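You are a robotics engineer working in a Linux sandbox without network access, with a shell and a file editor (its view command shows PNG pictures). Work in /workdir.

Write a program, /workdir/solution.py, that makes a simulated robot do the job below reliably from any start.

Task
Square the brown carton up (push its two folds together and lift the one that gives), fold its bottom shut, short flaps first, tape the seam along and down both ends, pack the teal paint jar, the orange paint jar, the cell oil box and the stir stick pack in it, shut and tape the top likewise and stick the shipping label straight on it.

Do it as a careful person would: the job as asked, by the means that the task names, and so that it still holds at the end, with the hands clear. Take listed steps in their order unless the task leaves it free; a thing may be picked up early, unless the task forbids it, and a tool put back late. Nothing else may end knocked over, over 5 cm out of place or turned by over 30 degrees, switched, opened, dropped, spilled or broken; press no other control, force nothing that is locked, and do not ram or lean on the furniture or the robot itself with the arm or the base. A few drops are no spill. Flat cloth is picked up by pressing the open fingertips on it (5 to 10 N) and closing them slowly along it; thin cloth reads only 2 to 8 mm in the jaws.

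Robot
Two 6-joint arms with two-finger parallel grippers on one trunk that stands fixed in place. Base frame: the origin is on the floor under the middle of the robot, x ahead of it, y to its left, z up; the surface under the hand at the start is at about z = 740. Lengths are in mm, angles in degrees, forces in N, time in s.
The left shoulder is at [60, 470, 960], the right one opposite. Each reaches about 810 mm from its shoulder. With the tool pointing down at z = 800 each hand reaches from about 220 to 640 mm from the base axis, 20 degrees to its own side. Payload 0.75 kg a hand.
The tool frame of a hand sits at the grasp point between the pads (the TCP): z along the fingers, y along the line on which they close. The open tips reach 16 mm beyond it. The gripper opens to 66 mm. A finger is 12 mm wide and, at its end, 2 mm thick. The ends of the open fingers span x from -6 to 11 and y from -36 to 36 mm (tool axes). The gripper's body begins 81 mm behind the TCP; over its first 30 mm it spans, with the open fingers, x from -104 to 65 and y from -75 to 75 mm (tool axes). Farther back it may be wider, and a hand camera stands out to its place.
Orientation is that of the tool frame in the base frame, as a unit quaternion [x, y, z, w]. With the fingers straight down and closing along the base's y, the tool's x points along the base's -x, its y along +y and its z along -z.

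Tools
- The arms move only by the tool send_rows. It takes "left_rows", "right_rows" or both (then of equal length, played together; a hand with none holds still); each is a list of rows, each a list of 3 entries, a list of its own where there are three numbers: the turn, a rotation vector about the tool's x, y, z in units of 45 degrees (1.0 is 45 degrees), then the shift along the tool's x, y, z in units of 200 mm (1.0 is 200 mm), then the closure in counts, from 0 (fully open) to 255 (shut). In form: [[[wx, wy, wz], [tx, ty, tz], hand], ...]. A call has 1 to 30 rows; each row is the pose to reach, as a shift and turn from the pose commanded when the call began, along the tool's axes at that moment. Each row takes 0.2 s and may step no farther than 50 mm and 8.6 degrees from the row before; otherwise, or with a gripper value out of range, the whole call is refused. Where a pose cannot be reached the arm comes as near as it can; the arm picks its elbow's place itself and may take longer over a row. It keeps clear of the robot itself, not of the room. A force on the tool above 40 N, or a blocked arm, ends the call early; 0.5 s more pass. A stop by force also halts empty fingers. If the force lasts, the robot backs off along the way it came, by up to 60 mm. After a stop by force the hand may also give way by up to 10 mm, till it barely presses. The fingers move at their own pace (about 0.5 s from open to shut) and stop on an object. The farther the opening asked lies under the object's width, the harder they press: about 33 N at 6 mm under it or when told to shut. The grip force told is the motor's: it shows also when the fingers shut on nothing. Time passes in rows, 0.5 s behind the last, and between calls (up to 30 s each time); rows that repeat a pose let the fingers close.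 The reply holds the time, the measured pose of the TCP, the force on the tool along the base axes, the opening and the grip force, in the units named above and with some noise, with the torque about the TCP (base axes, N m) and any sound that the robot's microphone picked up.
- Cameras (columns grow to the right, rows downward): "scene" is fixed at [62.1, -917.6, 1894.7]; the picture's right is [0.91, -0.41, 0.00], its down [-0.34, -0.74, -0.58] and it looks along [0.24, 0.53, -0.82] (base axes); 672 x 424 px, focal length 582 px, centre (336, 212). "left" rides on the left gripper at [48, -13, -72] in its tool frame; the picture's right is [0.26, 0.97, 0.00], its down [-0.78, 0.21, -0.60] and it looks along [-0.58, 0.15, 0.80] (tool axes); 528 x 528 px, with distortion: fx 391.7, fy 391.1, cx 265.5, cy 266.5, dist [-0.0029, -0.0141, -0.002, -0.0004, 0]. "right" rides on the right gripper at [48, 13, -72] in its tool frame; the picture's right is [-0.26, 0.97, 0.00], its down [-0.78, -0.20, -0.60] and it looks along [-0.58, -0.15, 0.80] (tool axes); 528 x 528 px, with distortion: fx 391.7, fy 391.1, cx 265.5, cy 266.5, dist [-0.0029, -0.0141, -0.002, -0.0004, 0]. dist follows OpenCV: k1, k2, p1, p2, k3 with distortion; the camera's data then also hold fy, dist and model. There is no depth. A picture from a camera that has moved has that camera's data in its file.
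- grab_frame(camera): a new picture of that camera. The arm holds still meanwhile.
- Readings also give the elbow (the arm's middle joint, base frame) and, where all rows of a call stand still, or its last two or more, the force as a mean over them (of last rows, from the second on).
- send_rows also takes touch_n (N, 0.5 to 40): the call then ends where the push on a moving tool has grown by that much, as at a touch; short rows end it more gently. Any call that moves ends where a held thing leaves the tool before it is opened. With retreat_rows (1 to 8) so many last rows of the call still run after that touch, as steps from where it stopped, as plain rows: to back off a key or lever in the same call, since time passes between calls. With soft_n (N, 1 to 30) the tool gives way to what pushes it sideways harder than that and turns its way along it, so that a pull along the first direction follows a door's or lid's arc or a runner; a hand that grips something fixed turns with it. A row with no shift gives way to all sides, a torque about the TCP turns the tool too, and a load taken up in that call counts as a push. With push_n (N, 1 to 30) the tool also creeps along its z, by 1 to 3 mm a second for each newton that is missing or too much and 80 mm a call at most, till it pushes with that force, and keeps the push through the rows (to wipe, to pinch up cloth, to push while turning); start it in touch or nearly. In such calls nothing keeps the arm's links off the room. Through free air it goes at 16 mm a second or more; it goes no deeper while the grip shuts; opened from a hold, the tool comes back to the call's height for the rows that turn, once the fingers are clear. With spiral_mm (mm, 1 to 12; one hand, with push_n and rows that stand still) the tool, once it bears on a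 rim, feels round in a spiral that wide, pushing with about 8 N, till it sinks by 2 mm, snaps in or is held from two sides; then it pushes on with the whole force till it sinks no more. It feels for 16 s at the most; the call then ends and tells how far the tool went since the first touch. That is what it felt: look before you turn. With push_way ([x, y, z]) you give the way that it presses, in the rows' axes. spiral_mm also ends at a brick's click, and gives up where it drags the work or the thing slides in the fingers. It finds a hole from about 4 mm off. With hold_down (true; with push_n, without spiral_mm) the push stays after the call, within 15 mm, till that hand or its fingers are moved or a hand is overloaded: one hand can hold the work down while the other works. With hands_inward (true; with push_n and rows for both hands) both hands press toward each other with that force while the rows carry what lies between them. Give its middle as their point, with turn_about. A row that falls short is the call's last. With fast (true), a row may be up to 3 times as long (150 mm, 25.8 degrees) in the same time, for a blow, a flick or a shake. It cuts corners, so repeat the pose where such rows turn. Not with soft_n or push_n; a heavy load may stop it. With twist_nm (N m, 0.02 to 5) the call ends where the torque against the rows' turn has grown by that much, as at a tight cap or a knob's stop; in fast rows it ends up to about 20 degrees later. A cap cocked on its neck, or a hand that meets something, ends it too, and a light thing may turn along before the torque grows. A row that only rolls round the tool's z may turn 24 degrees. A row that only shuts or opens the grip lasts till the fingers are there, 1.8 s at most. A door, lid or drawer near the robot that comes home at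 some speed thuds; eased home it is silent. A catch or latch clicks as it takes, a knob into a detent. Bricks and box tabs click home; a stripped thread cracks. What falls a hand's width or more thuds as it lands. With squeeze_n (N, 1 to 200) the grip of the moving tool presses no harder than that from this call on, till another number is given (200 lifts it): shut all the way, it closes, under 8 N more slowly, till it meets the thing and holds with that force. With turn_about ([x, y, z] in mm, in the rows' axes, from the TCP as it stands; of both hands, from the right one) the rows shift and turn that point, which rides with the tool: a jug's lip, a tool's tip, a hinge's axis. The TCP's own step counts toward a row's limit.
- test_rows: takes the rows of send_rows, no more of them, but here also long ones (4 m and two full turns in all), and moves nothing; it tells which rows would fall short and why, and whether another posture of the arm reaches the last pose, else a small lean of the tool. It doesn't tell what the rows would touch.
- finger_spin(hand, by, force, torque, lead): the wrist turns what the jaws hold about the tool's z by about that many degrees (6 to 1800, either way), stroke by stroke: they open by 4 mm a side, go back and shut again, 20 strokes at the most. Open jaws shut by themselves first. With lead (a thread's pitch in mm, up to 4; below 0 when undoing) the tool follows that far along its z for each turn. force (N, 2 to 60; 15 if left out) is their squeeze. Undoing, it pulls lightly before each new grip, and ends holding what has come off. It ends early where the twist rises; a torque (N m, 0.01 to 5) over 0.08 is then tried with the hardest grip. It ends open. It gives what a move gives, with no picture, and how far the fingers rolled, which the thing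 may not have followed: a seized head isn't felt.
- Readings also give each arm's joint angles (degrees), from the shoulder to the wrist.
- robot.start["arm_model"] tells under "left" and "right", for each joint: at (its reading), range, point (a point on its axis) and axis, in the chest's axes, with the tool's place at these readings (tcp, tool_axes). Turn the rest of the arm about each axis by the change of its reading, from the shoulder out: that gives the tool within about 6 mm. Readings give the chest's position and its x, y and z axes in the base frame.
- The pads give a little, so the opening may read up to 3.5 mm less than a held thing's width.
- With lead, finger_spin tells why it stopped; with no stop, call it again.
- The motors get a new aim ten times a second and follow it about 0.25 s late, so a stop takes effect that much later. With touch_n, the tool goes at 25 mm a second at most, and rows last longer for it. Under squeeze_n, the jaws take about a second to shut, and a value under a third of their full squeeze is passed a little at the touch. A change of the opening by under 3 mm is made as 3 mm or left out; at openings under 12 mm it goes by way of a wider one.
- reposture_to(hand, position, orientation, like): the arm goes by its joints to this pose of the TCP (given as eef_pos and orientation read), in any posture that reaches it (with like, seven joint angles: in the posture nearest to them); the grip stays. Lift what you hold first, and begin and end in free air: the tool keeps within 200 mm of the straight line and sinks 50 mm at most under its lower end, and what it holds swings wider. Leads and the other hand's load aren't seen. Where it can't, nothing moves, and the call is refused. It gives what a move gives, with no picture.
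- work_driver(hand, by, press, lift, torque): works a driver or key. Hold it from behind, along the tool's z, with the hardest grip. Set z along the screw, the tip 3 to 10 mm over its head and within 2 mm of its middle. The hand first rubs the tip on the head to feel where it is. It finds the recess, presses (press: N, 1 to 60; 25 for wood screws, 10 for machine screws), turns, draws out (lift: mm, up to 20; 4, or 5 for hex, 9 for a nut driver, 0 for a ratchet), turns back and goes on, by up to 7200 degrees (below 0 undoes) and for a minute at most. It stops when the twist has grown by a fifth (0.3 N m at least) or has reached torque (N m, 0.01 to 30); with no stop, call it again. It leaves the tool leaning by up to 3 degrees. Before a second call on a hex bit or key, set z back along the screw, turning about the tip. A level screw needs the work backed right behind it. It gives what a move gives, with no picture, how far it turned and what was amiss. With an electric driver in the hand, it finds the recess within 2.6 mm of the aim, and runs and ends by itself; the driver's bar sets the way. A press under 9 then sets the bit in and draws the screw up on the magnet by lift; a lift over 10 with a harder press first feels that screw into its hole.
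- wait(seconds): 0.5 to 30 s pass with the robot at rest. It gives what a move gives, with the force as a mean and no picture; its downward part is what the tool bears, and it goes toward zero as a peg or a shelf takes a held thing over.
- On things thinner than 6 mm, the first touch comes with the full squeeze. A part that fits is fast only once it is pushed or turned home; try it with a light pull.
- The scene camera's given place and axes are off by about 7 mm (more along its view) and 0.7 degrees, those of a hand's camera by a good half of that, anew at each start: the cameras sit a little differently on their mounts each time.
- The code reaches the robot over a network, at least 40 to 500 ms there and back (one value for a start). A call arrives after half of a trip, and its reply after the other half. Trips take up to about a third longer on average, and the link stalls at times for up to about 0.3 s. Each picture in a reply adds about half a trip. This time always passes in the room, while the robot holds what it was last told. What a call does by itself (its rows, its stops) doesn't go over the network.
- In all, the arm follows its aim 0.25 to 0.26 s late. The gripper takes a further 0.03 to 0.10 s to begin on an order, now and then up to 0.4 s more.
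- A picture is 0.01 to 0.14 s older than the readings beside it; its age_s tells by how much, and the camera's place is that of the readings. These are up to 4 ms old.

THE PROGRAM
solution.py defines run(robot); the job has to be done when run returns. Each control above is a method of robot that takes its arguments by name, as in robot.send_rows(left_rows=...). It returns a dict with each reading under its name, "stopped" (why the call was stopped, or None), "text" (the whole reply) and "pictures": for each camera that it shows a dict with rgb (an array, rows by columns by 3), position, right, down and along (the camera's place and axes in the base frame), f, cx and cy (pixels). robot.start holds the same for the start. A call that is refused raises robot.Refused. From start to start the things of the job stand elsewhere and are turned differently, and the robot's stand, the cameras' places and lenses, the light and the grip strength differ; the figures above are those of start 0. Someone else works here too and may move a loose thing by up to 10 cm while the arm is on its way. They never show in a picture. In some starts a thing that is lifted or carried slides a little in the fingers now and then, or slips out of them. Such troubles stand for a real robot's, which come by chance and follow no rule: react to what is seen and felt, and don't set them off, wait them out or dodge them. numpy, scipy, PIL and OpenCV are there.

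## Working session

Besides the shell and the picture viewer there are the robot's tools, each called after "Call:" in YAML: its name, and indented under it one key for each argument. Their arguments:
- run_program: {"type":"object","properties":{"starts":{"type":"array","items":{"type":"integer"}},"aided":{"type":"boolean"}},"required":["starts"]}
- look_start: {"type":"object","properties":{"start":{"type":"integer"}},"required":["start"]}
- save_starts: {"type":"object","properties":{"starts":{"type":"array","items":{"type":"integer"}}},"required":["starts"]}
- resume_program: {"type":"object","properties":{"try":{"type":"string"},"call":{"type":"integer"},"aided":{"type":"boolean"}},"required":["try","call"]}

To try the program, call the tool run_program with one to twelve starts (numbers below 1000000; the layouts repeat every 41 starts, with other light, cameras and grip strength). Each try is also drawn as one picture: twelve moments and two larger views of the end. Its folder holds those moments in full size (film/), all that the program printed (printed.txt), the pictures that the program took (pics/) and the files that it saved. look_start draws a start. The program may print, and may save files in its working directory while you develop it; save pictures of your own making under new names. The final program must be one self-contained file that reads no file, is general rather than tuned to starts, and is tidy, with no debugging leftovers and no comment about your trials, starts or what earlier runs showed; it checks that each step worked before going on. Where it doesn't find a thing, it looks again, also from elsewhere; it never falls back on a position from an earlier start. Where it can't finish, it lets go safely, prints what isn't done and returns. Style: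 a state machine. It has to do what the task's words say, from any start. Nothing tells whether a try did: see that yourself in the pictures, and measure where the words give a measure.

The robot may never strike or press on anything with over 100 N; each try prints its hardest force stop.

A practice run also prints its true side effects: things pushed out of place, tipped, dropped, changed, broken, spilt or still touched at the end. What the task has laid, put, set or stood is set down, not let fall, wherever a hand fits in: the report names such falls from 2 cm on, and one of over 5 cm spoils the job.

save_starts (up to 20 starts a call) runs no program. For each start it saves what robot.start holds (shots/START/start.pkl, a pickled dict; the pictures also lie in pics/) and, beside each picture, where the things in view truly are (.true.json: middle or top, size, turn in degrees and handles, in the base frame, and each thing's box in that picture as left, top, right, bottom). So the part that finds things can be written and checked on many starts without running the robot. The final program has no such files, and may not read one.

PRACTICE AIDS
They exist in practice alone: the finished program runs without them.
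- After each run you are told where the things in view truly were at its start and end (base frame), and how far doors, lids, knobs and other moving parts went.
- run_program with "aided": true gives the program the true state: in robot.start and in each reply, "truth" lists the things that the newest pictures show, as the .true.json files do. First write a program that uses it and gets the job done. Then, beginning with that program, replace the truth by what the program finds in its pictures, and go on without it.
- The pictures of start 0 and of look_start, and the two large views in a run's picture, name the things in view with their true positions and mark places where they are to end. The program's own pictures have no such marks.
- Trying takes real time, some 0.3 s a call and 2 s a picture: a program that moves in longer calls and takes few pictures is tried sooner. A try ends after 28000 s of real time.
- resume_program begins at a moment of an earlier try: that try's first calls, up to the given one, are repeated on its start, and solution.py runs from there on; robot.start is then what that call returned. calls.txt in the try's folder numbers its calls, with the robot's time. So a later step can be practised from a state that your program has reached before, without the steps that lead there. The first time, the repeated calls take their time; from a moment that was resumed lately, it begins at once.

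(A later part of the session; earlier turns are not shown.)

```bash
cd /workdir && cat src/65_job.py src/68_room.py src/70_erect.py
```

```text
# ---------------------------------------------------------------- the job

OVERVIEW = {"left": (48, 70), "right": (-18, 18, 48)}
SURE = .42          # the quality from which on a fit counts
Taken = namedtuple("Taken", "above grasp gap")


def check_grip(arm, name, width):
    require(width / 3 < arm.gap < width + 8, f"the {name} is not held")


class Job:
    """What is known of the work, and the moves that all steps share."""

    def __init__(self, robot):
        self.rig = Rig(robot)
        self.left, self.right = self.rig.arms
        self.seen = {}              # each thing's last values, by its name
        self.heaps = []
        self.spot = None            # where the carton is shut and taped
        self.turn_y = None          # where it is turned over, clear of the gun
        self.box = None
        self.flaps = ALL_UP
        self.failures = 0           # of the present state
        self.taken = {}             # where each hand took what it holds
        self.doubted = np.zeros(2)  # where a thing was last missed
        self.board_home = None

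    def swing(self, arm, posture):
        for stop in route(arm, posture, self.heaps):
            self.rig.swing(**{arm.name: stop})

    def enter(self, arm, *options, enough=15):
        """Swing to the start of the best of some lists of poses; return it."""
        poses, posture = choose(arm, options, enough)
        self.swing(arm, posture)
        return poses

    def park(self, *arms):
        for arm in arms:
            if np.abs(arm.goal - PARK).max() > 1:
                self.swing(arm, PARK)

    def grasp(self, arm, above, **options):
        """Shut the hand, which has come down from the posture above."""
        self.rig.grip(arm, SHUT, **options)
        self.taken[arm] = Taken(above, arm.target, arm.gap)

    def put_back(self, arm):
        """Return what a hand holds to where it was taken."""
        above, grasp, _ = self.taken[arm]
        self.swing(arm, above)
        self.rig.go(arm, grasp.raised(55), mm=15)
        arm.carry()
        self.rig.go(arm, grasp, mm=8)
        del self.taken[arm]
        self.rig.grip(arm, OPEN, squeeze_n=200)
        self.rig.go(arm, arm.forward(above), mm=20)

    def watch(self, arm, point, distance, *azimuths):
        """Take a picture with the point a little above the fingertips."""
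        def facing(axes):
            camera = Pose(np.zeros(3), axes).then(arm.mount)
            sight = camera.R @ unit((0, -.22, 1))
            return [Pose(point - distance * sight - camera.p, axes)]

        arm.grip = OPEN
        self.enter(arm, *[facing(aim(az, dip))
                          for az in azimuths or [azimuth(point - arm.shoulder)]
                          for dip in (80, 70, 60, 50, 90)])
        return self.rig.look(arm)

    def overview(self, *arms):
        """Pictures of the table from high up, and from the scene camera."""
        views = []
        for arm in arms:
            arm.grip = OPEN
            for waist in OVERVIEW[arm.name]:
                self.swing(arm, vec(waist, -17, 90, 0, 106, 0))
                views.append(self.rig.look(arm))
            self.park(arm)
        return views + [self.rig.look()]

    def locate(self, shape, guess, *arms, distance=430, others=()):
        """Find a thing near a guess or near others, and failing that anywhere."""
        middle = np.vstack(placed(shape, guess)).mean(0)
        arms = list(filter(None, arms))
        views = [self.watch(arm, middle, distance) for arm in arms]
        views.append(self.rig.look())
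        found = best_of(fit(shape, start, views) for start in (guess, *others))
        if found.quality < .6:
            found = best_of([found, search(shape, views, *guess[3:], near=guess)])
        if found.quality < SURE:
            found = search(shape, self.overview(*arms), *guess[3:])
        require(found.quality >= SURE, f"the {shape.name} is not to be seen")
        values = self.seen[shape.name] = found.values
        values[2] = guess[2] + wrap(values[2] - guess[2], shape.period)
        return values

    def find_again(self, shape, *arms, **options):
        return self.locate(shape, self.seen[shape.name], *arms, **options)

    def confirm(self, shape, *arms, within=12):
        """Make sure, without moving, that a thing is still where it was. A
        doubt that a proper look has already cleared does not count again."""
        values = self.seen[shape.name]
        found = fit(shape, values, [self.rig.look(arm) for arm in arms], 20, 99)
        if found.quality > .3 and norm((found.values - values)[:2]) < within:
            return found.values
        if norm(values[:2] - self.doubted) < 5:
            return values
        self.doubted = values[:2].copy()
        raise Trouble(f"the {shape.name} seems to have moved")

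    def stands(self, box):
        self.box = box
        self.heaps = [(box.at(0, 0, FLAP * cos(min(self.flaps))), 135)]
        return box

    def find_box(self, *arms):
        """Look at the standing carton and return its long flaps' angles. While
        they are up it may be askew; it is then taken as it will stand when
        squared up from its far wall."""
        box = self.box
        place = *box.centre[:2], box.seam, 0
        x, y, seam, skew, *flaps = self.locate(
            standing_tube(box.top, *self.flaps[2:]), place + self.flaps[:2],
            *arms or self.rig.arms,
            others=[place + ALL_DOWN[:2]] if self.flaps == SPRUNG else [])
        centre = vec(x, y, 0)
        if self.flaps == ALL_UP:
            centre -= rot_z(seam) @ vec(sin(skew), cos(skew) - 1, 0) * SHORT / 2
        self.stands(Box(*centre[:2], seam, box.top))
        return flaps

    def confirm_box(self, *arms):
        self.confirm(standing_tube(self.box.top, *self.flaps[2:]), *arms, None)


def survey(job):
    """Find all things, and choose where to work."""
    views = job.overview(job.left, job.right)

    def find(shape, *values, near=None):
        found = search(shape, views, *values, near=near)
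        for arm, y in ((job.right, -600), (job.right, -250), (job.left, 50)):
            if found.quality < SURE:
                views.append(job.watch(arm, vec(470, y, TABLE), 430))
                job.park(arm)
                found = search(shape, views, *values, near=near)
        require(found.quality >= SURE, f"the {shape.name} is not to be seen")
        job.seen[shape.name] = found.values
        return found.values

    goods = [find(good_shape(good, BOARD_TOP)) for good in GOODS]
    job.board_home = find(BOARD, 0, near=(*np.median(goods, axis=0)[:2], goods[3][2]))
    label, flat, gun = find(LABEL), find(FLAT), find(GUN)
    label[2] = wrap(label[2], 180)
    feeder = frame(label).shifted(15 * heading(label[2]))
    roll = frame(gun).shifted(rot_z(gun[2]) @ ROLL)
    for arm in job.rig.arms:
        arm.obstacles = [PLATFORM, Block(feeder, vec(72, 59, LABEL_HEIGHT)),
                         Block(roll, vec(50, 50, 63))]
    if slits(views, flat, 30) > slits(views, flat, -30):
        flat[2] -= 180
    job.spot = vec(np.clip(table_edge(views) + 122, 350, 415),
                   np.clip(label[1], -140, -120), TABLE)
    job.turn_y = np.clip(roll.p[1] + 335, STAND_Y, -130)


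# ---------------------------------------------------------------- making room

def sliding(arm, track):
    """The options to run the fingertips along points, at slopes that grip."""
    az = azimuth(np.mean(track, axis=0) - arm.shoulder)
    points = [track[0] + 100 * UP, *track, track[-1] + 100 * UP]
    return [[tips_at(point, aim(az, dip, roll)) for point in points]
            for dip, roll in ((88, 0), (79, 0), (49, 90), (49, -90))]


def track_of(local, old, new):
    """The way of a point on a thing that goes from old values to new ones."""
    return [frame(values).at(local) for values in np.linspace(old, new, 5)]


def slide(job, tracks, force=19):
    """Press fingertips on a loose thing and take it along, {arm: points}."""
    rig = job.rig
    ways = {}
    for arm, track in tracks.items():
        arm.grip = SHUT
        ways[arm] = job.enter(arm, *sliding(arm, track), enough=8)

    def all_go(part, drag=None, **options):
        push = {arm: force * (drag * heading(azimuth(track[-1] - track[0])) - UP)
                for arm, track in tracks.items() if drag is not None}
        rig.move(**{arm.name: part(way) for arm, way in ways.items()},
                 push=push, **options)

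    all_go(lambda way: way[1].raised(12), mm=20)
    rig.settle(*ways, within=3)
    all_go(lambda way: way[1], 0, mm=6, relax=False)
    all_go(lambda way: way[1], .2, relax=False)
    all_go(lambda way: way[2:-1], .42, mm=12, relax=False)
    all_go(lambda way: way[-2], 0, relax=False)
    all_go(lambda way: way[-1], mm=20)


def shift(job, local, old, new):
    """Slide a thing with the hand that reaches, or else a part of the way.
    Returns its new values."""
    track = track_of(local, old, new)
    margins = {arm: ease(arm, *sliding(arm, track)[:2]) for arm in job.rig.arms}
    idle, arm = sorted(margins, key=margins.get)
    if margins[arm] < 5 and norm((new - old)[:2]) > 30:
        return shift(job, local, old, old + .7 * (new - old))
    job.park(idle)
    slide(job, {arm: track})
    return new


def slide_box(job, place):
    """Slide the shut carton to a place; to turn it, with a hand on each long
    flap and no farther right than they both reach."""
    old, new = (vec(*box.centre[:2], box.seam) for box in (job.box, place))
    height = place.top - TABLE
    turning = abs(new[2] - old[2]) > 5
    if turning:
        new[1] = max(new[1], STAND_Y + 40)
    if turning and old[1] > STAND_Y:
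        slide(job, {job.left: track_of((80, -22, height), old, new),
                    job.right: track_of((-80, 22, height), old, new)}, 13)
    else:
        new = shift(job, (0, 0, height), old, vec(*new[:2], old[2]))
    job.stands(Box(*new, place.top))


def move_board(job, goal, local):
    """Slide the order board to a place, by a point on it."""
    for _ in range(5):
        board = job.seen[BOARD.name]
        if norm(goal - board[:2]) < 16:
            return
        guess = shift(job, (*local[:2], BOARD_TOP), board, vec(*goal, *board[2:]))
        job.park(job.right)
        job.locate(BOARD, guess, job.left)
    raise Trouble("the order board does not follow the fingers")


def clear_space(job):
    """Slide the order board out of the way of the work. It stays straight if
    it is taken at its centre of weight, which lies toward the jars."""
    board = job.seen[BOARD.name]
    jars = np.mean([frame(job.seen[good.name]).p for good in GOODS if good.round], 0)
    move_board(job, vec(board[0], max(board[1], job.turn_y + 380)),
               16 * unit(frame(board).local(jars)))
    for good in GOODS:
        job.seen[good.name][:2] += (job.seen[BOARD.name] - board)[:2]


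def surroundings(job):
    """Points on the rims of what the flat carton has to keep clear of."""
    def rim(shape, middle, length, width):
        corners = cuboid(length, width, 0, 0)[[0, 2, 6, 4, 0]] + (*middle, 0)
        return frame(job.seen[shape.name]).at(
            np.vstack(np.linspace(corners[:-1], corners[1:], 8)))

    return np.vstack([rim(LABEL, (15, 0), 144, 118), rim(BOARD, (0, 0), 200, 200),
                      rim(GUN, (93, 17), 350, 180),
                      np.linspace((200, -600, 0), (200, 100, 0), 30)])


def two_tracks(job, old, new):
    """The ways of both hands' fingertips that turn the flat carton, with the
    left hand as far from the goods as it reaches."""
    left, right = job.rig.arms
    points = [vec(s, w, FLAT_TOP) for s in range(-150, 151, 30)
              for w in range(-90, 91, 30)]
    for point in sorted(points, key=lambda p: np.max(track_of(p, old, new), 0)[1]):
        track = track_of(point, old, new)
        if ease(left, *sliding(left, track)) > 7:
            other = point - 170 * unit(point * (1, 1, 0) - (1, 0, 0))
            return {left: track, right: track_of(other, old, new)}
    return None


def bring_flat(job):
    """Slide the flat carton to where both hands can open it."""
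    left, right = job.rig.arms
    home = vec(job.spot[0], STAND_Y - 5, -90)
    places = [home[:2] + (dx, dy) for dx in range(-15, 150, 15)
              for dy in range(-150, 60, 15)]
    things = surroundings(job)

    def overlap(values):
        outside = np.abs(frame(values).local(things)[:, :2]) - FLAT_HALF
        return max(0, 8 - outside.max(1).min())

    def best_place(flat, yaw, caution):
        return min((vec(*place, yaw) for place in places),
                   key=lambda new: norm((new - home) * (1, 1, 4)) + caution * sum(
                       map(overlap, np.linspace(flat, new, 5)[1:])))

    def next_slide(flat):
        """Turn it if both hands reach. If there is no getting on with room to
        spare, it may brush past its neighbours."""
        askew = np.clip(flat[2] - home[2], -45, 45)
        for caution in (3, 1.5, .8, .4):
            new = best_place(flat, flat[2] - askew, caution)
            tracks = abs(askew) > 5 and two_tracks(job, flat, new)
            if tracks:
                return new, tracks
            new = best_place(flat, flat[2], caution)
            if norm(new - flat) > 12:
                break
        job.park(left)
        return new, {right: track_of((0, 0, FLAT_TOP), flat, new)}

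    for _ in range(8):
        flat = job.find_again(FLAT, left, right, distance=480)
        flat[2] = home[2] + wrap(flat[2] - home[2])
        off = flat - home
        if (abs(off[2]) < 18 and off[0] < 70 and overlap(flat) < 6
                and ease(left, *blocking_ways(left, flat)) > 10
                and ease(right, *pushing_ways(flat)) > 6):
            return
        new, tracks = next_slide(flat)
        slide(job, tracks)
        job.seen[FLAT.name] = new
    raise Trouble("the flat carton cannot be brought within reach")


def restore_board(job):
    """Slide the order board back, after the carton if that is in its way."""
    home, box = job.board_home, job.box
    board = job.find_again(BOARD, job.left)
    if norm((board - home)[:2]) < 25:
        return
    overlap = box.centre[1] + 150 - placed(BOARD, home)[0][:, 1].min()
    if overlap > 10:
        carton = vec(*box.centre[:2], box.seam)
        shift(job, (0, 0, box.top - TABLE), carton, carton - (0, overlap, 0))
        job.stands(Box(carton[0], carton[1] - overlap, box.seam, box.top))
    move_board(job, home[:2], (0, 0))

# ---------------------------------------------------------------- erecting

PUSH_LINE = -18         # off the flat carton's middle, away from the label feeder


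def stand_for(job, top, y=STAND_Y):
    """Where the carton stands to be packed and have its short flaps folded."""
    return Box(job.spot[0] - 10, y, 95, top)


def spot_for(job):
    """Where the carton stands to be shut, taped and labelled."""
    return Box(*job.spot[:2], SEAM, job.box.top)


def approach(fold, outward, axes):
    return [tips_at(fold + 10 * outward + up * UP, axes) for up in (100, 0)]


def blocking_ways(left, values):
    """The left hand's options to hold against the flat carton's left fold."""
    flat = frame(values)
    fold, (along, deep, _) = flat.at((-FLAT_HALF[0], PUSH_LINE, 0)), flat.R.T
    radial = azimuth(fold - left.shoulder)
    return [approach(fold, -along, axes)
            + [tips_at(fold + 70 * along + 150 * UP, turn(-28 * deep) @ axes)]
            for share in (0, .25)
            for axes in [aim(values[2] + share * (radial - values[2]), 64, -90)]]


def pushing_ways(values):
    """The right hand's options to push and lift the right fold."""
    flat = frame(values)
    fold, (along, deep, _) = flat.at((FLAT_HALF[0], PUSH_LINE, 0)), flat.R.T
    return [approach(fold, along, axes) + [tips_at(fold - 150 * (along - UP), axes)]
            for roll in (0, 180) for dip in (88, 78, 68)
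            for axes in [turn(24 * deep) @ aim(values[2] + 90, dip, roll)]]


def feel_table(rig, arm, pose):
    """A pose, moved up or down to where the fingertips touch the table."""
    rig.reach(arm, pose.raised(10), mm=25)
    rig.go(arm, pose.raised(6), relax=False)
    friction = arm.force[2]
    for height in np.arange(3, -11, -1.5):
        rig.go(arm, pose.raised(height), relax=False)
        if arm.force[2] > friction + 6:
            return pose.raised(arm.tips[2] - TABLE)
    raise Trouble("the fingers do not find the table")


def press_folds(rig, poses, force, down=0, **options):
    """Push the hands toward each other. Returns their distance."""
    rig.move(*poses, push={rig.left: force - down * UP, rig.right: -force}, **options)
    return norm(rig.left.tips - rig.right.tips)


def bear_on_fold(rig, beside, inward):
    """Bring the right fingertips against the fold, and keep their height."""
    right = rig.right
    rig.reach(right, beside, mm=10)
    for _ in range(4):
        rig.go(right, beside.shifted(12 * inward), mm=6, relax=False,
               push={right: .5 * inward})
        if abs(right.pose.p[2] - beside.p[2]) < .6:
            break
        rig.learn(right, .7, keep_push=True)
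    return right.target


def start_fold(rig, stop, beside, along):
    """Push the flat carton against the left fingertips, which stand on the
    table, and lift its right fold until it gives. There is a lever only if the
    right ones bear at the height of the crease."""
    left, right = rig.arms
    beside = feel_table(rig, right, beside)
    rig.reach(left, stop.raised(8), mm=25)
    rig.go(left, stop, mm=5, push={left: -3 * UP})
    stop = stop.shifted(12 * along)
    rig.go(left, stop, mm=6, relax=False)
    for height in (8.7, 10, 7, 2.5):
        bearing = bear_on_fold(rig, beside.raised(height), -along)
        span = press_folds(rig, (stop, bearing), 9 * along, 8, relax=False)
        for force, lift in ((14, 10), (17, 22), (19, 36), (20, 48), (20, 62)):
            if press_folds(rig, (stop, bearing.raised(lift)), force * along, 8,
                           relax=False) < span - 5.5:
                require(right.tips[2] > TABLE + 25, "a finger slipped over its fold")
                return
        for force in (9, 0):
            press_folds(rig, (stop, bearing), force * along, 8, mm=15)
    raise Trouble("the fold did not give")


def open_carton(job):
    """Push the two folds together and lift the right one, which gives. Then
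    fold the tube far past square, since it springs back."""
    rig, left, right = job.rig, job.left, job.right
    values = job.seen[FLAT.name]
    flat = frame(values)
    u, deep, _ = flat.R.T
    left.grip = right.grip = SHUT
    blocking = job.enter(left, *blocking_ways(left, values))
    pushing = job.enter(right, *pushing_ways(values))
    job.confirm(FLAT, left, right, None)
    start_fold(rig, blocking[1], pushing[1], u)
    hinge = left.tips + (LONG + 2) * u + UP
    holding = left.target
    below = 2

    def corners(angle, tilt):
        """Both tips at the folds, the tube opened and rolled by two angles."""
        low = hinge + (LONG + 2) * (sin(tilt) * UP - cos(tilt) * u) - UP
        high = (hinge + (SHORT * cos(angle - tilt) + 3) * u
                + (SHORT * sin(angle - tilt) - below) * UP)
        return (tips_at(low, turn(-.6 * tilt * deep) @ holding.R),
                tips_at(high, pushing[1].R))

    for angle, force in ((32, 11), (46, 7.5), (60, 6), (72, 6)):
        press_folds(rig, (holding, corners(angle, 0)[1]), force * u, 4, mm=12)
        out, up = (right.tips - hinge) @ np.c_[u, UP]
        if angle > 40:
            below = 2 + np.clip(np.sqrt(SHORT ** 2 - (out - 3) ** 2) - up, 0, 20)
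    for angle, tilt, force in ((80, 7, 7), (92, 18, 7), (106, 29, 7),
                               (120, 38, 7), (134, 47, 8),
                               (115, 33, 5), (95, 15, 2), (80, 2, 0)):
        press_folds(rig, corners(angle, tilt), force * u, mm=12)
    back = right.target.shifted(65 * u)
    rig.move(holding.backed(15), back, mm=15)
    rig.move(blocking[0], back.raised(50))
    job.heaps = [(flat.at((-60, 0, SHORT)), 170)]
    skew = job.locate(LYING, (*values, 78), left, right, distance=480)[3]
    require(skew > 55, "the carton has sunk flat again")


def stand_carton(job):
    """Take the lying tube by its upper near flap and hang it bottom up."""
    rig, left, right = job.rig, job.left, job.right
    values = job.find_again(LYING, left, right, distance=480)
    flat, (yaw, skew) = frame(values), values[2:]
    deep = flat.R[:, 1]
    job.park(left)
    edge = flat.at((SHORT * (cos(skew) - .5), -FLAT_HALF[1], SHORT * sin(skew) + 5))
    stand = stand_for(job, ON_FLAPS)
    hang = stand.at(0, 84, 113)

    def way(roll):
        axes = aim(yaw + 90, 32, roll)
        bite = Pose(edge + 30 * deep + 8 * UP, axes)
        return [Pose(edge - 20 * deep + 150 * UP, axes),
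                Pose(edge - 20 * deep + 35 * UP, axes), bite,
                bite.raised(125), Pose(hang + vec(-100, 0, 20), aim(5, 45, roll)),
                Pose(hang + vec(-50, 0, 25), aim(5, 70, roll)),
                Pose(hang, aim(5, 96, roll))]

    right.grip = OPEN
    poses = job.enter(right, way(-90), way(90))
    job.confirm(LYING, right, None)
    rig.go(right, poses[1:3], mm=12)
    right.grip = SHUT
    rig.go(right, poses[2].raised(25), mm=8)
    check_grip(right, "carton", CARD)
    rig.go(right, poses[3], mm=15)
    check_grip(right, "carton", CARD)
    rig.go(right, poses[4:], mm=15, deg=4)
    set_down(job, stand)


def set_down(job, box):
    """Stand the carton that hangs from its far flap on a place."""
    rig, right = job.rig, job.right
    axes = min((box.aim(-90, 90, roll) for roll in (-90, 90)),
               key=lambda axes: norm(rotvec(axes.T @ right.target.R)))
    down = tips_at(box.at(0, 77, FLAP - 29), axes)
    rig.go(right, [down.raised(15), down], mm=15)
    rig.grip(right, closure(30))
    rig.go(right, down.raised(60))
    job.stands(box)
```

```bash
cd /workdir && cat src/72_flaps.py src/74_tape.py src/78_label.py; cat dev/hook.py
```

```text
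def push_left_short(job):
    """Fold the left short flap while the right hand holds the far flap. The
    open jaws, close to the side that is held, keep the tube square."""
    rig, left, box = job.rig, job.left, job.box

    def way(roll):
        def stroke(angles, radius, n):
            return [tips_at(box.on_short(LEFT, angle, radius, n),
                            box.aim(180, 32 + angle / 11, roll))
                    for angle in angles]

        return (stroke([-55], 85, 40)
                + stroke((-20, -4, 10, 23, 36, 49, 60), 58, 40)
                + stroke([5], 58, 40)
                + stroke((5, 35, 55, 75, 93, 110, 70), 43, 0)
                + [stroke([70], 43, 0)[0].backed(80)])

    left.grip = closure(36)
    poses = job.enter(left, way(180), way(0))
    rig.reach(left, poses[1])
    rig.track(left=poses[2:8], limit=22)
    rig.go(left, poses[8:10], mm=20)
    rig.track(left=poses[10:-2], limit=22)
    rig.go(left, poses[-2:], mm=20)


def hand_over(job):
    """The left hand takes the near flap; the right one lets its flap go."""
    rig, left, right, box = job.rig, job.left, job.right, job.box
    vice = job.enter(left, *[
        [pose.backed(70), pose] for roll in (180, 0)
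        for pose in [tips_at(box.at(77, -77, 42), box.aim(180, 27, roll))]])
    rig.settle(left)
    rig.go(left, vice[1], mm=14)
    rig.grip(left, SHUT)
    check_grip(left, "flap", CARD)
    rig.grip(right, closure(30))
    rig.go(right, Pose(right.target.p + 72 * UP - 8 * box.across,
                       turn(8 * box.along) @ right.target.R))


def inside(box, end, inset, h, n=14, lean=0):
    """The pose with the fingertips so far from an end wall, between the long
    flaps, and leaning toward that wall."""
    return tips_at(box.at(end * (LONG / 2 - inset), n, h),
                   turn(lean * end * box.across) @ box.aim(-90, 80))


def push_right_short(job):
    """Fold the right short flap. The fingertip slides outward on it, since a
    drag toward the hinge would pull the tube askew and jam the flap."""
    rig, left, right, box = job.rig, job.left, job.right, job.box

    def stroke(angles, n, radius=58):
        return [tips_at(box.on_short(RIGHT, angle, radius, n), box.aim(-90, 80))
                for angle in angles]

    right.grip = SHUT
    job.enter(right, [inside(box, RIGHT, -35, 100, -50),
                      inside(box, RIGHT, -30, 50, -50),
                      inside(box, LEFT, 12, -45, lean=14)])
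    rig.reach(right, inside(box, RIGHT, -28, 52, -50))
    rig.track([left.target], stroke((-5, 15, 33, 50, 60), -50))
    rig.go(right, stroke([5], -50) + stroke([5], 14), mm=20)
    rig.track([left.target], stroke((35, 55, 72), 14, 53) + stroke([88], 14)
              + stroke((104, 80), 14, 62))


def crease(job, end):
    """Press a short flap deep into the carton, so that it stays flat."""
    rig, left, right, box = job.rig, job.left, job.right, job.box
    rig.go(right, inside(box, end, 36, 0), mm=15)
    rig.track([left.target], [inside(box, end, inset, h, lean=14) for inset, h in (
        (34, -17), (28, -29), (20, -37), (13, -41), (8, -42), (5, -42), (5, -42))],
        limit=25)
    inset = LONG / 2 - end * (right.tips - box.centre) @ box.along
    rig.go(right, [inside(box, end, 36, -25), inside(box, end, 55, 55)], mm=20)
    require(inset < 17, "a short flap does not go in far enough")


def fold_shorts(job):
    """Fold both short flaps while a long flap is held, and take the carton to
    the place where it is taped."""
    rig, right = job.rig, job.right
    place_box(job, stand_for(job, job.box.top), 40, 14)
    take_flap(job, FAR)
    push_left_short(job)
    hand_over(job)
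    job.flaps = max(job.flaps, (0, 0, 55, 0))
    job.find_box(right)
    push_right_short(job)
    job.flaps = SHORTS_DOWN
    crease(job, RIGHT)
    rig.go(right, inside(job.box, LEFT, 36, 55))
    crease(job, LEFT)
    rig.go(right, inside(job.box, RIGHT, 80, 100))
    take_flap(job, NEAR, check=False)
    leave_vice(job)
    carry(job, spot_for(job))


def take_flap(job, side, check=True):
    rig, right, box = job.rig, job.right, job.box
    right.grip = closure(40)
    pinch = job.enter(right, *[
        [tips_at(box.at(0, 77 * side, FLAP + up), box.aim(-90, 90, roll))
         for up in (20, -50)] for roll in (90, -90)])
    rig.settle(right)
    if check:
        job.confirm_box(job.left)
    rig.go(right, pinch[1], mm=15)
    rig.grip(right, SHUT)
    check_grip(right, "flap", CARD)


def leave_vice(job):
    rig, left = job.rig, job.left
    rig.grip(left, closure(30))
    rig.go(left, [left.target.backed(55), left.target.backed(75).raised(50)])
    job.park(left)


def carry(job, box):
    """Move the carton to a place by the flap in the right hand, and let go."""
    rig, right, old = job.rig, job.right, job.box
    lift = 22 if box.top == ON_FLAPS else 0
    start = right.target.raised(lift)
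    way = [start.turned(rot_z(share * (box.seam - old.seam)), old.centre)
           .shifted(share * (box.centre - old.centre))
           for share in np.linspace(0, 1, 5)]
    rig.go(right, way, mm=14, deg=5)
    rig.reach(right, way[-1].raised(-.85 * lift), mm=12)
    rig.grip(right, closure(30))
    rig.go(right, right.target.raised(75))
    job.stands(box)


def place_box(job, place, mm, deg):
    """See that the carton stands at a place, and hardly farther from the left
    arm. Returns its flaps' angles."""
    for _ in range(4):
        flaps, box = job.find_box(), job.box
        off = box.centre - place.centre
        if norm(off) < mm and off[1] > -16 and abs(box.seam - place.seam) < deg:
            return flaps
        if flaps[0] < 20:
            take_flap(job, NEAR)
            carry(job, place)
        else:
            slide_box(job, place)
    raise Trouble("the carton cannot be brought to its place")


def fold_longs(job):
    """Fold the far long flap against the right hand, then the near one while
    the left hand bears down on the far one."""
    place_box(job, spot_for(job), 25, 8)
    rig, left, right, box = job.rig, job.left, job.right, job.box

    def stroke(side, axes):
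        poses = [tips_at(box.on_long(side, angle, radius, 10), axes)
                 for angle, radius in ((-28, 56), (42, 63), (58, 55), (88, 50))]
        return [poses[0].backed(70), *poses, poses[-1].backed(100)]

    def fold(arm, side, poses):
        """Push level until the crease has yielded, and only then down."""
        rig.go(arm, poses[2], mm=10, push={arm: -4.5 * side * box.across})
        rig.settle(arm, within=8, tries=5, gain=.5)
        require(arm.lag < 12, "a long flap does not give")
        rig.go(arm, poses[3:-1], mm=7, push={arm: -10 * UP})

    left.grip = right.grip = SHUT
    near = job.enter(right, *[stroke(NEAR, box.aim(az, 50, roll))
                              for az in (-60, -90) for roll in (0, 180)])
    far = job.enter(left, *[stroke(FAR, box.aim(az, 49, roll))
                            for az in (115, 135, 150) for roll in (-90, 90)])
    job.confirm_box(left, right)
    rig.move(far[1], near[1], mm=20)
    rig.go(right, tips_at(box.on_long(NEAR, 8, 36, 10), near[0].R), mm=10)
    rig.settle(left, right)
    fold(left, FAR, far)
    rig.move(far[-2], push={left: -20 * UP - 4 * box.across})
    rig.go(right, near[1], mm=10)
    fold(right, NEAR, near)
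    rig.move(far[-2], push={left: -10 * UP})
    rig.move(far[-1], near[-1], mm=15)
    job.flaps = SPRUNG
    require(min(job.find_box()) > 35, "a long flap has not stayed down")


# ---------------------------------------------------------------- taping

ROLL, ROLLER = vec(131, 26, 0), vec(236, -35, 0)    # from the handle's middle
HANDLE = 24
BITE = vec(40, 0, -4)
GRIP = Pose(vec(39, 0, -6), aim(0, 37, 180))    # once the gun has drooped
GUN_OUTLINE = [(x, y, z) for z in (-29, 29) for x, y in (
    (248, -35), (236, -47), (189, 25), (173, 64), (134, 80), (95, 64))]
ROLL_AND_STRIP = (drum(108, -24, 24) + ROLL, np.vstack([
    drum(24, -24, 24) + ROLLER, cuboid(1, 1, -24, 24) + (160, 20, 0)]))

# The roller's way: s, h, the handle's slope, how far the gun yields in the
# grip, the lean of the surface's normal toward the left end, and the force.
READY = ((-165, 50, 90), (-165, 10, 90), (-150, -40, 93), (-136, -64, 93))
NEAR_END = ((-120, -66, 93, 1, -90, 1), (-119, -62, 93, 6.5, -90, 6),
            (-119, -44, 93, 6.5, -90, 6), (-119, -26, 93, 6.5, -90, 6),
            (-119, -10, 93, 6.5, -90, 6), (-121, -8, 92, 1, -90, 0),
            (-120, 8, 87, 1, -90, 0), (-112, 18, 80, 1, 0, 0),
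            (-102, 17, 75, 1, 0, 0), (-101, 10, 74, 1, 0, 13),
            (-82, 10, 70, 1, 0, 13), (-55, 10, 66, 2, 0, 13))
ALONG = ((-25, 10, 66, 2, 0, 13), (10, 10, 65, 2, 0, 13), (45, 10, 63, 2, 0, 13),
         (75, 10, 60, 3, 0, 12), (100, 10, 57, 3, 0, 12))
FAR_END = ((102, 15, 55, 0, 0, 0), (122, 13, 51, 0, 0, 0),
           (128, 2, 48, 0, 0, 0), (126, -12, 45, 0, 0, 0),
           (119, -13, 42, -2, 90, 1), (119, -13, 41, -5.5, 90, 6),
           (119, -30, 41, -5.5, 90, 6), (119, -46, 41, -5.5, 90, 6),
           (119, -63, 41, -5.5, 90, 6))
CUT = ((119, -64, 52, -5.5, 90, 5), (122, -64, 60, -5.5, 90, 5))
AWAY = ((148, -60, 64), (142, 45, 72), (-60, 70, 68))


def take_gun(job):
    """Lift the gun in a light grip, so that it droops until its handle bears
    against the palm, and only then hold it fast."""
    rig, right = job.rig, job.right
    gun = frame(job.find_again(GUN, right, distance=360), HANDLE_HEIGHT)
    right.grip = OPEN
    poses = job.enter(right, *[
        [bite.raised(110), bite.raised(22), bite]
        for off in (0, 5, -5, 10, -10)
        for bite in [gun.then(Pose(BITE, aim(off, 55, 180)))]], enough=5)
    job.confirm(GUN, right)
    above = right.goal
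    rig.reach(right, poses[1], mm=20)
    rig.track(right=[poses[2].raised(8), poses[2]])
    job.grasp(right, above, squeeze_n=16)
    right.carry(4.3, GRIP.local(vec(115, 10, 0)), GRIP.local(vec(*GUN_OUTLINE)))
    rig.go(right, poses[0], mm=12)
    rig.grip(right, SHUT, squeeze_n=200)
    check_grip(right, GUN.name, HANDLE)


def sight_gun(job):
    """The right hand's pose in the gun's axes, as the left camera sees it."""
    def grip(tilt, x, z):
        return Pose(GRIP.p + (x, 0, z), rot_y(tilt) @ GRIP.R)

    def parts(*slip):
        gun = job.right.pose.raised(-TABLE).then(grip(*slip).inverse())
        return list(map(gun.at, ROLL_AND_STRIP))

    shape = Shape("tape", TAPE, 360, parts, play=(2, 2, .01))
    views = [job.rig.look(job.left)]
    quality, values = best_of(fit(shape, (0, 0, 0, tilt, 0, 0), views, 35, 99)
                              for tilt in (0, -5, 4))
    require(quality > .35 and abs(values[3]) < 9, "the gun sits badly in the hand")
    return grip(*values[3:])


def rolling(box, grip, s, h, slope, lag=0):
    """The hand's pose that has the roller over the seam and the handle rising
    ahead by a slope, when the gun yields in the grip by the angle lag."""
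    def axes(angle):
        down = -cos(angle) * box.along - sin(angle) * UP
        return np.c_[down, np.cross(down, box.across), -box.across]

    return Pose(box.at(s, 0, h) - axes(slope) @ (ROLLER - grip.p),
                axes(slope + lag) @ grip.R)


def roll_along(job, grip, way):
    rig, right, box = job.rig, job.right, job.box
    right.pusher = grip.local(ROLLER)
    for *key, lean, force in way:
        normal = sin(lean) * box.along + cos(lean) * UP
        rig.play(rig.plan(None, rolling(box, grip, *key), 6, 2.5),
                 push={right: -force * normal})
        require(right.lag < 25, "the gun is caught")
        rig.learn(right, .35, keep_push=True)


def seam_holds(box):
    """The left hand's options to press both long flaps down with open jaws, and
    then to make room for the gun and press on the far one."""
    return [[tips_at(box.at(62, n, h), box.aim(180, dip)) for n, h in (
        (0, 85), (0, 55), (0, 42), (0, 30), (0, 18), (0, 9), (0, 4),
        (0, 34), (75, 39))]
        + [tips_at(box.at(15, 54, h), box.aim(115, 49, roll)) for h in (30, -1)]
        for dip in (42, 34) for roll in (-90, 90)]


def hold_beside(job, way):
    rig, left = job.rig, job.left
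    rig.go(left, way[0], mm=8)
    left.grip = SHUT
    rig.reach(left, way[1:3], mm=15)
    rig.go(left, way[3], mm=8, relax=False)
    rig.move(way[3], push={left: -15 * UP}, relax=False)


def lay_tape(job):
    """Run the gun up the right end, along the seam and down the left end."""
    rig, left, right, box = job.rig, job.left, job.right, job.box

    def poses(grip, way):
        return [rolling(box, grip, *key[:4]) for key in way]

    whole = READY + NEAR_END + ALONG + FAR_END + AWAY
    left.grip = OPEN
    hold = job.enter(left, *seam_holds(box))
    rig.settle(left)
    job.enter(right, poses(GRIP, whole))
    check_grip(right, GUN.name, HANDLE)
    grip = sight_gun(job)
    require(right.follow(right.goal, poses(grip, whole)),
            "the gun sits badly in the hand")
    job.confirm_box(left)
    rig.track(left=hold[1:7])
    rig.move(hold[6], push={left: -20 * UP}, relax=False)
    rig.reach(right, poses(grip, READY[1:]), mm=14)
    roll_along(job, grip, NEAR_END)
    hold_beside(job, hold[7:])
    roll_along(job, grip, ALONG + FAR_END)
    rig.heard.clear()
    for key in CUT:
        if "snap" not in "".join(rig.heard):
            roll_along(job, grip, [key])
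    rig.go(right, poses(grip, AWAY), mm=15)
    rig.go(left, left.target.backed(70))


def shows_tape(view, box, s, h):
    """Tape is redder than the card on both sides of it."""
    red, green, _ = sample(view.rgb, view.pixels(np.array([
        [box.at(s, middle + n, h) for n in range(-9, 10, 2)]
        for middle in (0, -50, 50)]))).mean(1).T + 1
    return red[0] / green[0] > 1.045 * max(red[1:] / green[1:])


def check_tape(job):
    job.find_box()
    box = job.box
    for arm, end in ((job.left, LEFT), (job.right, RIGHT)):
        view = job.watch(arm, box.at(end * HALF_LONG, 0, 0), 280,
                         *azimuth(-end * box.along) - vec(0, 20, 40))
        require(all(shows_tape(view, box, end * s, 0) for s in range(5, 96, 15)),
                "the tape does not cover the seam")
        require(all(shows_tape(view, box, end * HALF_LONG, h) for h in (-14, -36)),
                "the tape does not reach down both ends")


def tape(job):
    """Tape the seam along and down both ends."""
    place_box(job, spot_for(job), 25, 6)
    take_gun(job)
    lay_tape(job)
    job.put_back(job.right)
    check_tape(job)
    job.flaps = ALL_DOWN




# ---------------------------------------------------------------- the label

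LABEL_LINE = 32         # beside the seam, on the far flap
PINCH = 48              # from the label's middle to where it is pinched

# Which hand takes the label, how far its fingers point off the label's length,
# how it is rolled, and the y at which the carton is out of its way.
Pinch = namedtuple("Pinch", "arm off roll y")


def peeling(job, pinch):
    """The way to the end that stands out from the feeder, and up with it."""
    label = frame(job.seen[LABEL.name], LABEL_HEIGHT)
    bite = label.then(Pose(vec(-PINCH, 0, 1),
                           aim(pinch.off, 22 + pinch.off / 10, pinch.roll)))
    return [bite.backed(8).shifted(label.R @ (-back, 0, up)) for back, up in (
        (35, 60), (30, 0), (0, 0), (10, 25), (30, 115))]


def laying(box, pinch):
    """The way that lets the label's free end touch the carton first and then
    lays the rest down taut."""
    arm, off, roll, _ = pinch
    return [Pose(box.at(arm.side * (slack - PINCH), LABEL_LINE, h),
                 rot_z(azimuth(arm.side * box.along)) @ rot_y(20)
                 @ rot_x(-lean * off) @ aim(off, 0, roll)).backed(8)
            for slack, h, lean in ((15, 85, 0), (15, 50, 0), (8, 35, .05),
                                   (3, 21, .13), (0, 8, .2))]


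def best_pinch(job):
    def merit(pinch):
        box = Box(job.spot[0], pinch.y, SEAM, ON_BOTTOM)
        poses = peeling(job, pinch) + laying(box, pinch)
        return min(ease(pinch.arm, poses), 8,
                   box.block.clearance(poses[1].at(BODY_POINTS)) / 4)

    return max((Pinch(arm, off, roll, y)
                for arm, y in ((job.left, -160), (job.left, -220), (job.right, -310))
                for off in (-20, -10, -30, -40) for roll in (-90, 90)), key=merit)


def take_label(job, pinch):
    rig, arm = job.rig, pinch.arm
    job.find_again(LABEL, arm, distance=300)
    poses = peeling(job, pinch)
    require(job.box.block.clearance(poses[1].at(BODY_POINTS)) > 5,
            "the carton is in the way of the label")
    arm.grip = closure(24)
    job.enter(arm, poses + laying(job.box, pinch))
    above = arm.goal
    rig.reach(arm, poses[1], mm=15)
    job.confirm(LABEL, None, within=8)
    rig.go(arm, poses[2], mm=8, relax=False)
    job.grasp(arm, above)
    rig.go(arm, poses[3], mm=5)
    rig.go(arm, poses[4], mm=10)
    rig.reach(arm, laying(job.box, pinch)[0], mm=20)
    require(fit(LABEL, job.seen[LABEL.name], [rig.look()], 8, 99).quality < .6,
            "the label has stayed on its feeder")


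def lay_label(job, pinch):
    rig, arm = job.rig, pinch.arm
    try:
        job.confirm_box()
    except Trouble:
        job.find_box(None)
        rig.reach(arm, laying(job.box, pinch)[0], mm=20)
    del job.taken[arm]
    rig.go(arm, laying(job.box, pinch)[1:], mm=5, relax=False)
    rig.grip(arm, closure(10))
    clear = arm.target.shifted(-26 * arm.side * job.box.along + 3 * UP)
    rig.go(arm, [clear, clear.backed(30).raised(50)], mm=8)


def stick_label(job):
    pinch = best_pinch(job)
    place_box(job, Box(job.spot[0], pinch.y, SEAM, ON_BOTTOM), 25, 10)
    job.park(job.left if pinch.arm is job.right else job.right)
    take_label(job, pinch)
    lay_label(job, pinch)


def press_label(job):
    """Press the label on from end to end, and see that it is straight."""
    rig, right = job.rig, job.right

    def find_label():
        job.find_box(right)
        box = job.box
        label = frame(job.locate(STUCK, (*box.at(0, LABEL_LINE, 0)[:2], box.seam),
                                 right, distance=300), box.top - TABLE)
        require(box.block.clearance(label.p - 20 * UP) < -15,
                "the label is not on the carton")
        return label

    job.park(job.left)
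    label = find_label()
    right.grip = closure(40)
    for pose in job.enter(right, *[
            [label.then(tips_at(vec(s, 0, 14), aim(0, 88, roll)))
             for s in range(-48, 49, 16)] for roll in (0, 180)]):
        rig.go(right, pose, mm=12)
        rig.go(right, pose.raised(-14), mm=5, push={right: -10 * UP})
        rig.go(right, pose, mm=8)
    rig.go(right, right.target.raised(50))
    require(abs(wrap(azimuth(find_label().R[:, 0]) - job.box.seam)) < 8,
            "the label is not straight")
"dev only: logging, truth, resume"
import sys,glob,json,pickle,os; sys.path.insert(0,'/workdir/dev')
from core import *
import core
class D: yaw=0; n=0; T={}; verbose=True; log={}; job=None; moved=()
def P(*a):
    with open('log.txt','a') as f: print(*a,file=f)
def I(v): return '['+' '.join('%d'%round(x) for x in v)+']'
def key(r): return (r.get('t'),tuple(r['left_eef_pos']),tuple(r['right_eef_pos']))
def truth(r):
    for t in r.get('truth') or []:
        if not t.get('fixed'):
            t['fixed']=1
            for k in('centre','top'):
                if k in t: t[k]=list(rot_z(D.yaw)@t[k])
            if 'yaw' in t: t['yaw']+=D.yaw
        t['n']=D.n; D.T[t['name'].replace('brown carton ','')]=t
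def angles(full=False):
    T={n:t for n,t in D.T.items() if t['n']==D.n}
    g=lambda n:('%d'%T[n]['now'] if n in T else '-')
    w=[T[n]['now'] if n!='back wall' else 180-T[n]['now'] for n in ('left wall','right wall','back wall') if n in T]
    o='W'+('%d'%w[0] if w else '-')
    for e in ('bottom','top')[:1+(full or getattr(D,'top',False))]:
        s=','.join(g(f'{a} {e} flap') for a in ('left','right','front','back'))
        if s.strip('0,-'): o+=' '+e[0].upper()+':'+s
    if 'inside' in T and (full or getattr(D,'inside',False)): o+=' in'+I(T['inside']['top']+[T['inside']['yaw']])
    return o
class Proxy:
    def __init__(s,robot): s._r=robot; s.start=robot.start; s.Refused=robot.Refused
    def __getattr__(s,name):
        f=getattr(s._r,name)
        def call(**kw):
            r=f(**kw)
            if name=='test_rows': return r
            D.n+=1; truth(r)
            if name=='grab_frame':
                c=kw['camera']; pic=r['pictures'][c]; D.last=f'L{D.n:03d}_{c}'
            if r.get('heard'): P('    heard',D.n,r['heard'])
            if 'out of reach' in r.get('text',''): P('    SHORT',D.n,[l[:200] for l in r['text'].split('\n') if 'out of reach' in l])
            if r.get('stopped'): P('    STOPPED',D.n,r['stopped'][:100])
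            return r
        return call
Rig.__getstate__=lambda s:{k:v for k,v in s.__dict__.items() if k not in('robot','reply')}
def save(rig):
    D.log[key(rig.reply)]=pickle.dumps((D.job,D.n,D.T,{k:v for k,v in rig.reply.items() if k!='pictures'}))
    with open('states.bin','ab') as f: pickle.dump((D.n,key(rig.reply),D.log[key(rig.reply)]),f)
def load(f):
    out=[]
    with open(f,'rb') as fh:
        while True:
            try: out.append(pickle.load(fh))
            except Exception: return out
def wrapm(name,after):
    f=getattr(Rig,name)
    def g(s,*a,**k):
        try: r=f(s,*a,**k); return r
        finally: after(s,a,locals().get('r'))
    setattr(Rig,name,g)
def dry(): return getattr(D,"dry",False)
def after_play(s,a,r):
    save(s); D.played=D.n
    if D.verbose: P(f'#{D.n}',' '.join(f"{m.name[0]} {I(m.tips)} e{I(m.tips-m.target.at((0,0,16)))} F{I(m.force)} g{m.gap:.0f}" for m in a[0]),angles())
def after_look(s,a,v):
    if v is None: return
    cv2.imwrite(D.last+'.png',v.rgb[:,:,::-1]); d=dict(v.__dict__); d.pop('rgb'); d['arm']=v.arm and v.arm.name; d['truth']=[t for t in D.T.values() if t['n']==D.n]; d['arms']=[(m.q,m.gap) for m in s.arms]; d['state']=getattr(D.job,'state',None)
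    pickle.dump(d,open(D.last+'.pkl','wb'))
wrapm('play',after_play); wrapm('wait',lambda s,a,r:save(s)); wrapm('look',after_look)
class Holder: pass
def begin(robot,make=None):
    "the job object: new, or restored from the moment that is resumed"
    px=Proxy(robot); r=robot.start
    if r['t']>0:
        best=(1e9,None,None); k0=key(r)
        for f in sorted(glob.glob('/workdir/runs/*/states.bin'),reverse=True)[:80]:
            for n,k,v in load(f):
                d=abs(k[0]-k0[0])*2+np.abs(vec(*k[1],*k[2])-vec(*k0[1],*k0[2])).sum()
                if d<best[0]-1e-6 or (f==best[1] and abs(d-best[0])<1e-6): best=(d,f,v)
            if best[0]<1e-6: break
        D.job,D.n,D.T,_=pickle.loads(best[2])
        px.start=dict(r,pictures=pickle.load(open('/workdir/shots/0/start.pkl','rb'))['pictures'])
        if not isinstance(D.job,Job):
            old=D.job.rig; D.job=Job(px); D.job.rig=old; D.job.left,D.job.right=old.arms
        for k,v in Job(px).__dict__.items(): D.job.__dict__.setdefault(k,v)
        for a in D.job.rig.arms:
            for k,v in Arm(a.name).__dict__.items(): a.__dict__.setdefault(k,v)
        D.job.rig.robot=px; D.job.rig.take(r); P('resumed from',best[1],D.n,'dist %.1f'%best[0])
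    elif make: D.job=make(px)
    else: D.job=Job(px)
    truth(r); return D.job
def view(f):
    "a saved look"
    f=f[:-4] if f[-4]=='.' else f; v=View.__new__(View); v.__dict__.update(pickle.load(open(f+'.pkl','rb'))); v.rgb=np.ascontiguousarray(cv2.imread(f+'.png')[:,:,::-1]); v.file=f
    if hasattr(v,'dist'): v.rgb=cv2.undistort(v.rgb,v.lens,v.dist)
    v.arm=v.arm and Arm(v.arm); return v
core.P=P
def _print(*a):
    import traceback; e=sys.exc_info()[2]
    P('! TROUBLE',D.n,*a,[f.filename.split('/')[-1][:2]+':%d'%f.lineno for f in traceback.extract_tb(e) if 'src' in f.filename][1:5] if e else '')
core.print=_print
def tlook(job):
    v=D.verbose; job.rig.look(); return D.T
def wall_angle():
    c=[(t['n'],t['now'] if n!='back wall' else 180-t['now']) for n,t in D.T.items() if n in('left wall','right wall','back wall')]
    return max(c)[1]
def parts(): P('    ',{k.replace(' wall',''):I(v['centre']) for k,v in D.T.items() if 'wall' in k and v['n']>=D.n-1})
def flaps(e='bottom'): return [D.T[f'{a} {e} flap']['now'] for a in ('left','right','front','back')]
def gunlog():
    j=D.job; t=D.T.get('red tape gun'); R=j.right
    if not t or t['n']!=D.n or not R.held: return ''
    hd=rot_z(D.yaw)@vec(*t['handles'][0]); d=unit(vec(*t['centre'])-hd); G0=R.pose.R@GRIP.R.T
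    gz=unit(G0[:,2]-d*(d@G0[:,2])); G=np.c_[d,np.cross(gz,d),gz]@rot_z(-10.2); r=hd+G@ROLLER; b=j.box; A=np.c_[b.along,b.across,UP]
    return ' roller'+I((r-b.centre)@A)+' e%.0f'%np.degrees(np.arctan2(-G[2,0],-G[:,0]@b.along))+' turn%s'%rotvec(G0.T@G)[1:].round(1)+' bite'+I((R.pose.p-hd)@G)+' F'+I(R.force@A)+' g%.1f'%R.gap
def after_play2(s,a,r):
    if getattr(D,'gun',0): P(f'#{D.n}',gunlog(),' '.join(f"{m.name[0]} e{I((m.tips-m.target.at((0,0,16)))@np.c_[D.job.box.along,D.job.box.across,UP])}" for m in a[0]),angles())
wrapm('play',after_play2)
def why(arm,poses):
    m=Arm.margin; Arm.margin=lambda s,q:0
    qs=[(arm.postures(p) or [np.zeros(6)])[0] for p in poses]; Arm.margin=m
    for k in range(6): P('!',arm.name[0],'q%d'%(k+1),I(np.array(qs)[:,k]))
core.why=why
def goodslog():
    b=D.job.box; P('   ',[(g.name[:4],I((vec(*t['centre'])-b.centre)@np.c_[b.along,b.across]),t['foot_top_z'][0],t['tilt'],round(t['yaw'])) for g in GOODS for t in [D.T[g.name]] if t['n']>D.n-3 and t['centre'][1]<30],angles())

def true_values(shape,v):
    n=shape.name; T=D.T
    try:
        if n in('flat carton','opened carton'):
            t=T['inside']; return [*(vec(*t['top'])+rot_z(t['yaw'])@vec(75,44.5,0))[:2],t['yaw'],wall_angle()][:len(v)]
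        if n=='carton':
            t=T['inside']; assert t['n']>D.n-6; W=wall_angle(); u=heading(t['yaw']); bot=D.job.box.top>TABLE+150; nn=np.cross(UP,u)*(1 if bot else -1)
            c=vec(*t['top'])+75*cos(W)*u+75*(sin(W)-1)*nn
            return [*c[:2],t['yaw']]
        t=T[{'label':'shipping label','tape gun':'red tape gun'}.get(n,n)]
        return [*(t['handles'][0] if 'gun' in n else t['centre'])[:2],t['yaw']+90*('oil' in n or 'label' in n)]
    except Exception: return None
def versus(shape,v):
    t=true_values(shape,v)
    if t is None: return ''
    d=vec(*v[:len(t)])-t; d[2]=wrap(d[2],90 if shape is BOARD else shape.period); d[:2]-=getattr(D.job,'dshift',0); return 'd'+I(d)
fit0=core.fit
def fit1(*a,**k): r=fit0(*a,**k); D.q.append(r.quality); return r
core.fit=fit1; D.q=[]
def wrapj(name):
    f=getattr(Job,name)
    def g(j,shape,*a,**k):
        D.q=[]; r=None
        try: r=f(j,shape,*a,**k); return r
        finally: P(f'  {name[:3]} #{D.n}',shape.name[:6],'q'+','.join('%d'%(100*q) for q in D.q),*(() if r is None else (I(r),versus(shape,r),angles(True).split(' in')[0] if shape.name=='carton' and name=='locate' else '')))
    setattr(Job,name,g)
wrapj('locate'); wrapj('confirm')
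adj0=core.adjust
def adj1(v):
    r=adj0(v); lv=np.arange(-8,7.1,.25); z=r[3][:,2]-TABLE
    P('  cal agree %.2f sd %.2f'%(r[2],r[1][[0,3,4,12,15,16]].max()),'table %.1f'%lv[np.exp(-((z[:,None]-lv)/1.5)**2).sum(0).argmax()]); return r
core.adjust=adj1
def steps(job,first,last=None):
    s=first; tr=Counter()
    while s:
        job.state=s; save(job.rig); P(f'== {s} @{getattr(D,"played",D.n)}'); nxt=step(job,s,tr)
        if s=='survey' and D.T and nxt not in(s,None):
            sh=[FLAT,BOARD,LABEL]+[good_shape(g,8) for g in GOODS]; job.dshift=np.mean([job.seen[x.name][:2]-true_values(x,[0]*3)[:2] for x in sh],0); P('  shift',I(job.dshift),'spot',I(job.spot))
        if s.startswith(('pack','fold top s')) and D.T and not dry(): job.rig.look(job.right); goodslog()
        if s==last or tr[s]>=getattr(D,'tries',9): break
        s=nxt
    if not s: let_go(job)
    job.rig.wait(); P('END',D.n)
Good.__new__.__defaults__=(0,)
def looks(run,n,k=3,back=5):
    import re
    return [view(f) for f in [f for f in sorted(glob.glob(f'/workdir/runs/{run}*/L*.png')) if n-back<=int(re.search(r'L(\d+)',f)[1])<=n][-k:]]
def overlay(V,shape,val,out='/workdir/dev/a.png',scale=1):
    ims=[]
    for v in V:
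        im=v.rgb[:,:,::-1].copy(); parts=placed(shape,val); w,_=outline(v,parts)
        for p in v.pixels(w@np.vstack(parts)): cv2.circle(im,tuple(np.rint(p*8).astype(int)),6,(0,255,0),-1,shift=3)
        ims.append(cv2.resize(im,None,fx=scale*528/im.shape[0],fy=scale*528/im.shape[0],interpolation=cv2.INTER_AREA))
    cv2.imwrite(out,np.hstack(ims))

ra0=core.roll_along
sg0=core.sight_gun
def sg1(job):
    D.q=[]; g=None
    try: g=sg0(job); return g
    finally:
        b=job.box; A=np.c_[b.along,b.across,UP]
        P('   sight',D.n,'q'+','.join('%d'%(100*q) for q in D.q),*(() if g is None else ('tilt %.1f'%rotvec(g.R@GRIP.R.T)[1],I(g.p-GRIP.p),'roller',I((job.right.pose.at(g.local(ROLLER))-b.centre-vec(*getattr(job,'dshift',(0,0)),0))@A))),'true',gunlog()[:45])
core.sight_gun=sg1
def ra1(job,grip,way):
    ra0(job,grip,way)
    if len(way)>1: P('   gun',D.n,gunlog(),angles())
core.roll_along=ra1
```

```bash
cd /workdir; cat dev/p.py; ls runs | tail -15
```

```text
"p.py RUNGLOB [FROM TO]: goods in true box axes"
from hook import *
def rel(j,T,age):
    t=T['inside']; D.T=T; W=wall_angle(); u=heading(t['yaw']); nn=-np.cross(UP,u); c=vec(*t['top'])+75*cos(W)*u+75*(sin(W)-1)*nn
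    B=Box(*c[:2],j.box.seam+wrap(t['yaw']-j.box.seam,180),ON_BOTTOM); A=np.c_[B.along,B.across,UP]
    return B,A,' '.join(g.name[0]+I([*((vec(*t['centre'])-B.centre)@A)[:2],t['foot_top_z'][0]-740,t['tilt']]+([] if g.round else [wrap(t['yaw']-B.seam,90)])) for g in GOODS for t in [T[g.name]] if t['n']>=age)
for d in sorted(sum([glob.glob(f'/workdir/runs/{x}*') for x in sys.argv[1].split(',')],[])):
    for n,k,v in load(d+'/states.bin'):
        if len(sys.argv)>2:
            if int(sys.argv[2])<=n<=int(sys.argv[3]):
                j,_,T,_=pickle.loads(v); B,A,s=rel(j,T,n); print(n,'r'+I((j.right.tips-vec(*j.dshift,0)-B.centre)@A),'F'+I(j.right.force@A),'g%.0f'%j.right.gap,s)
        elif n>450:
            j,_,T,_=pickle.loads(v)
            if j.state=='fold top short flaps':
                B,A,s=rel(j,T,n-200); print(d[-3:],s,'est'+I(((j.box.centre-B.centre)@A)[:2]),'dshift'+I((vec(*j.dshift,0)@A)[:2])); break
123_start107
123_start110
123_start114
123_start118
123_start85
123_start88
123_start92
123_start93
123_start97
123_start99
124_start93
125_start110
126_start93
127_start110
128_start93
```

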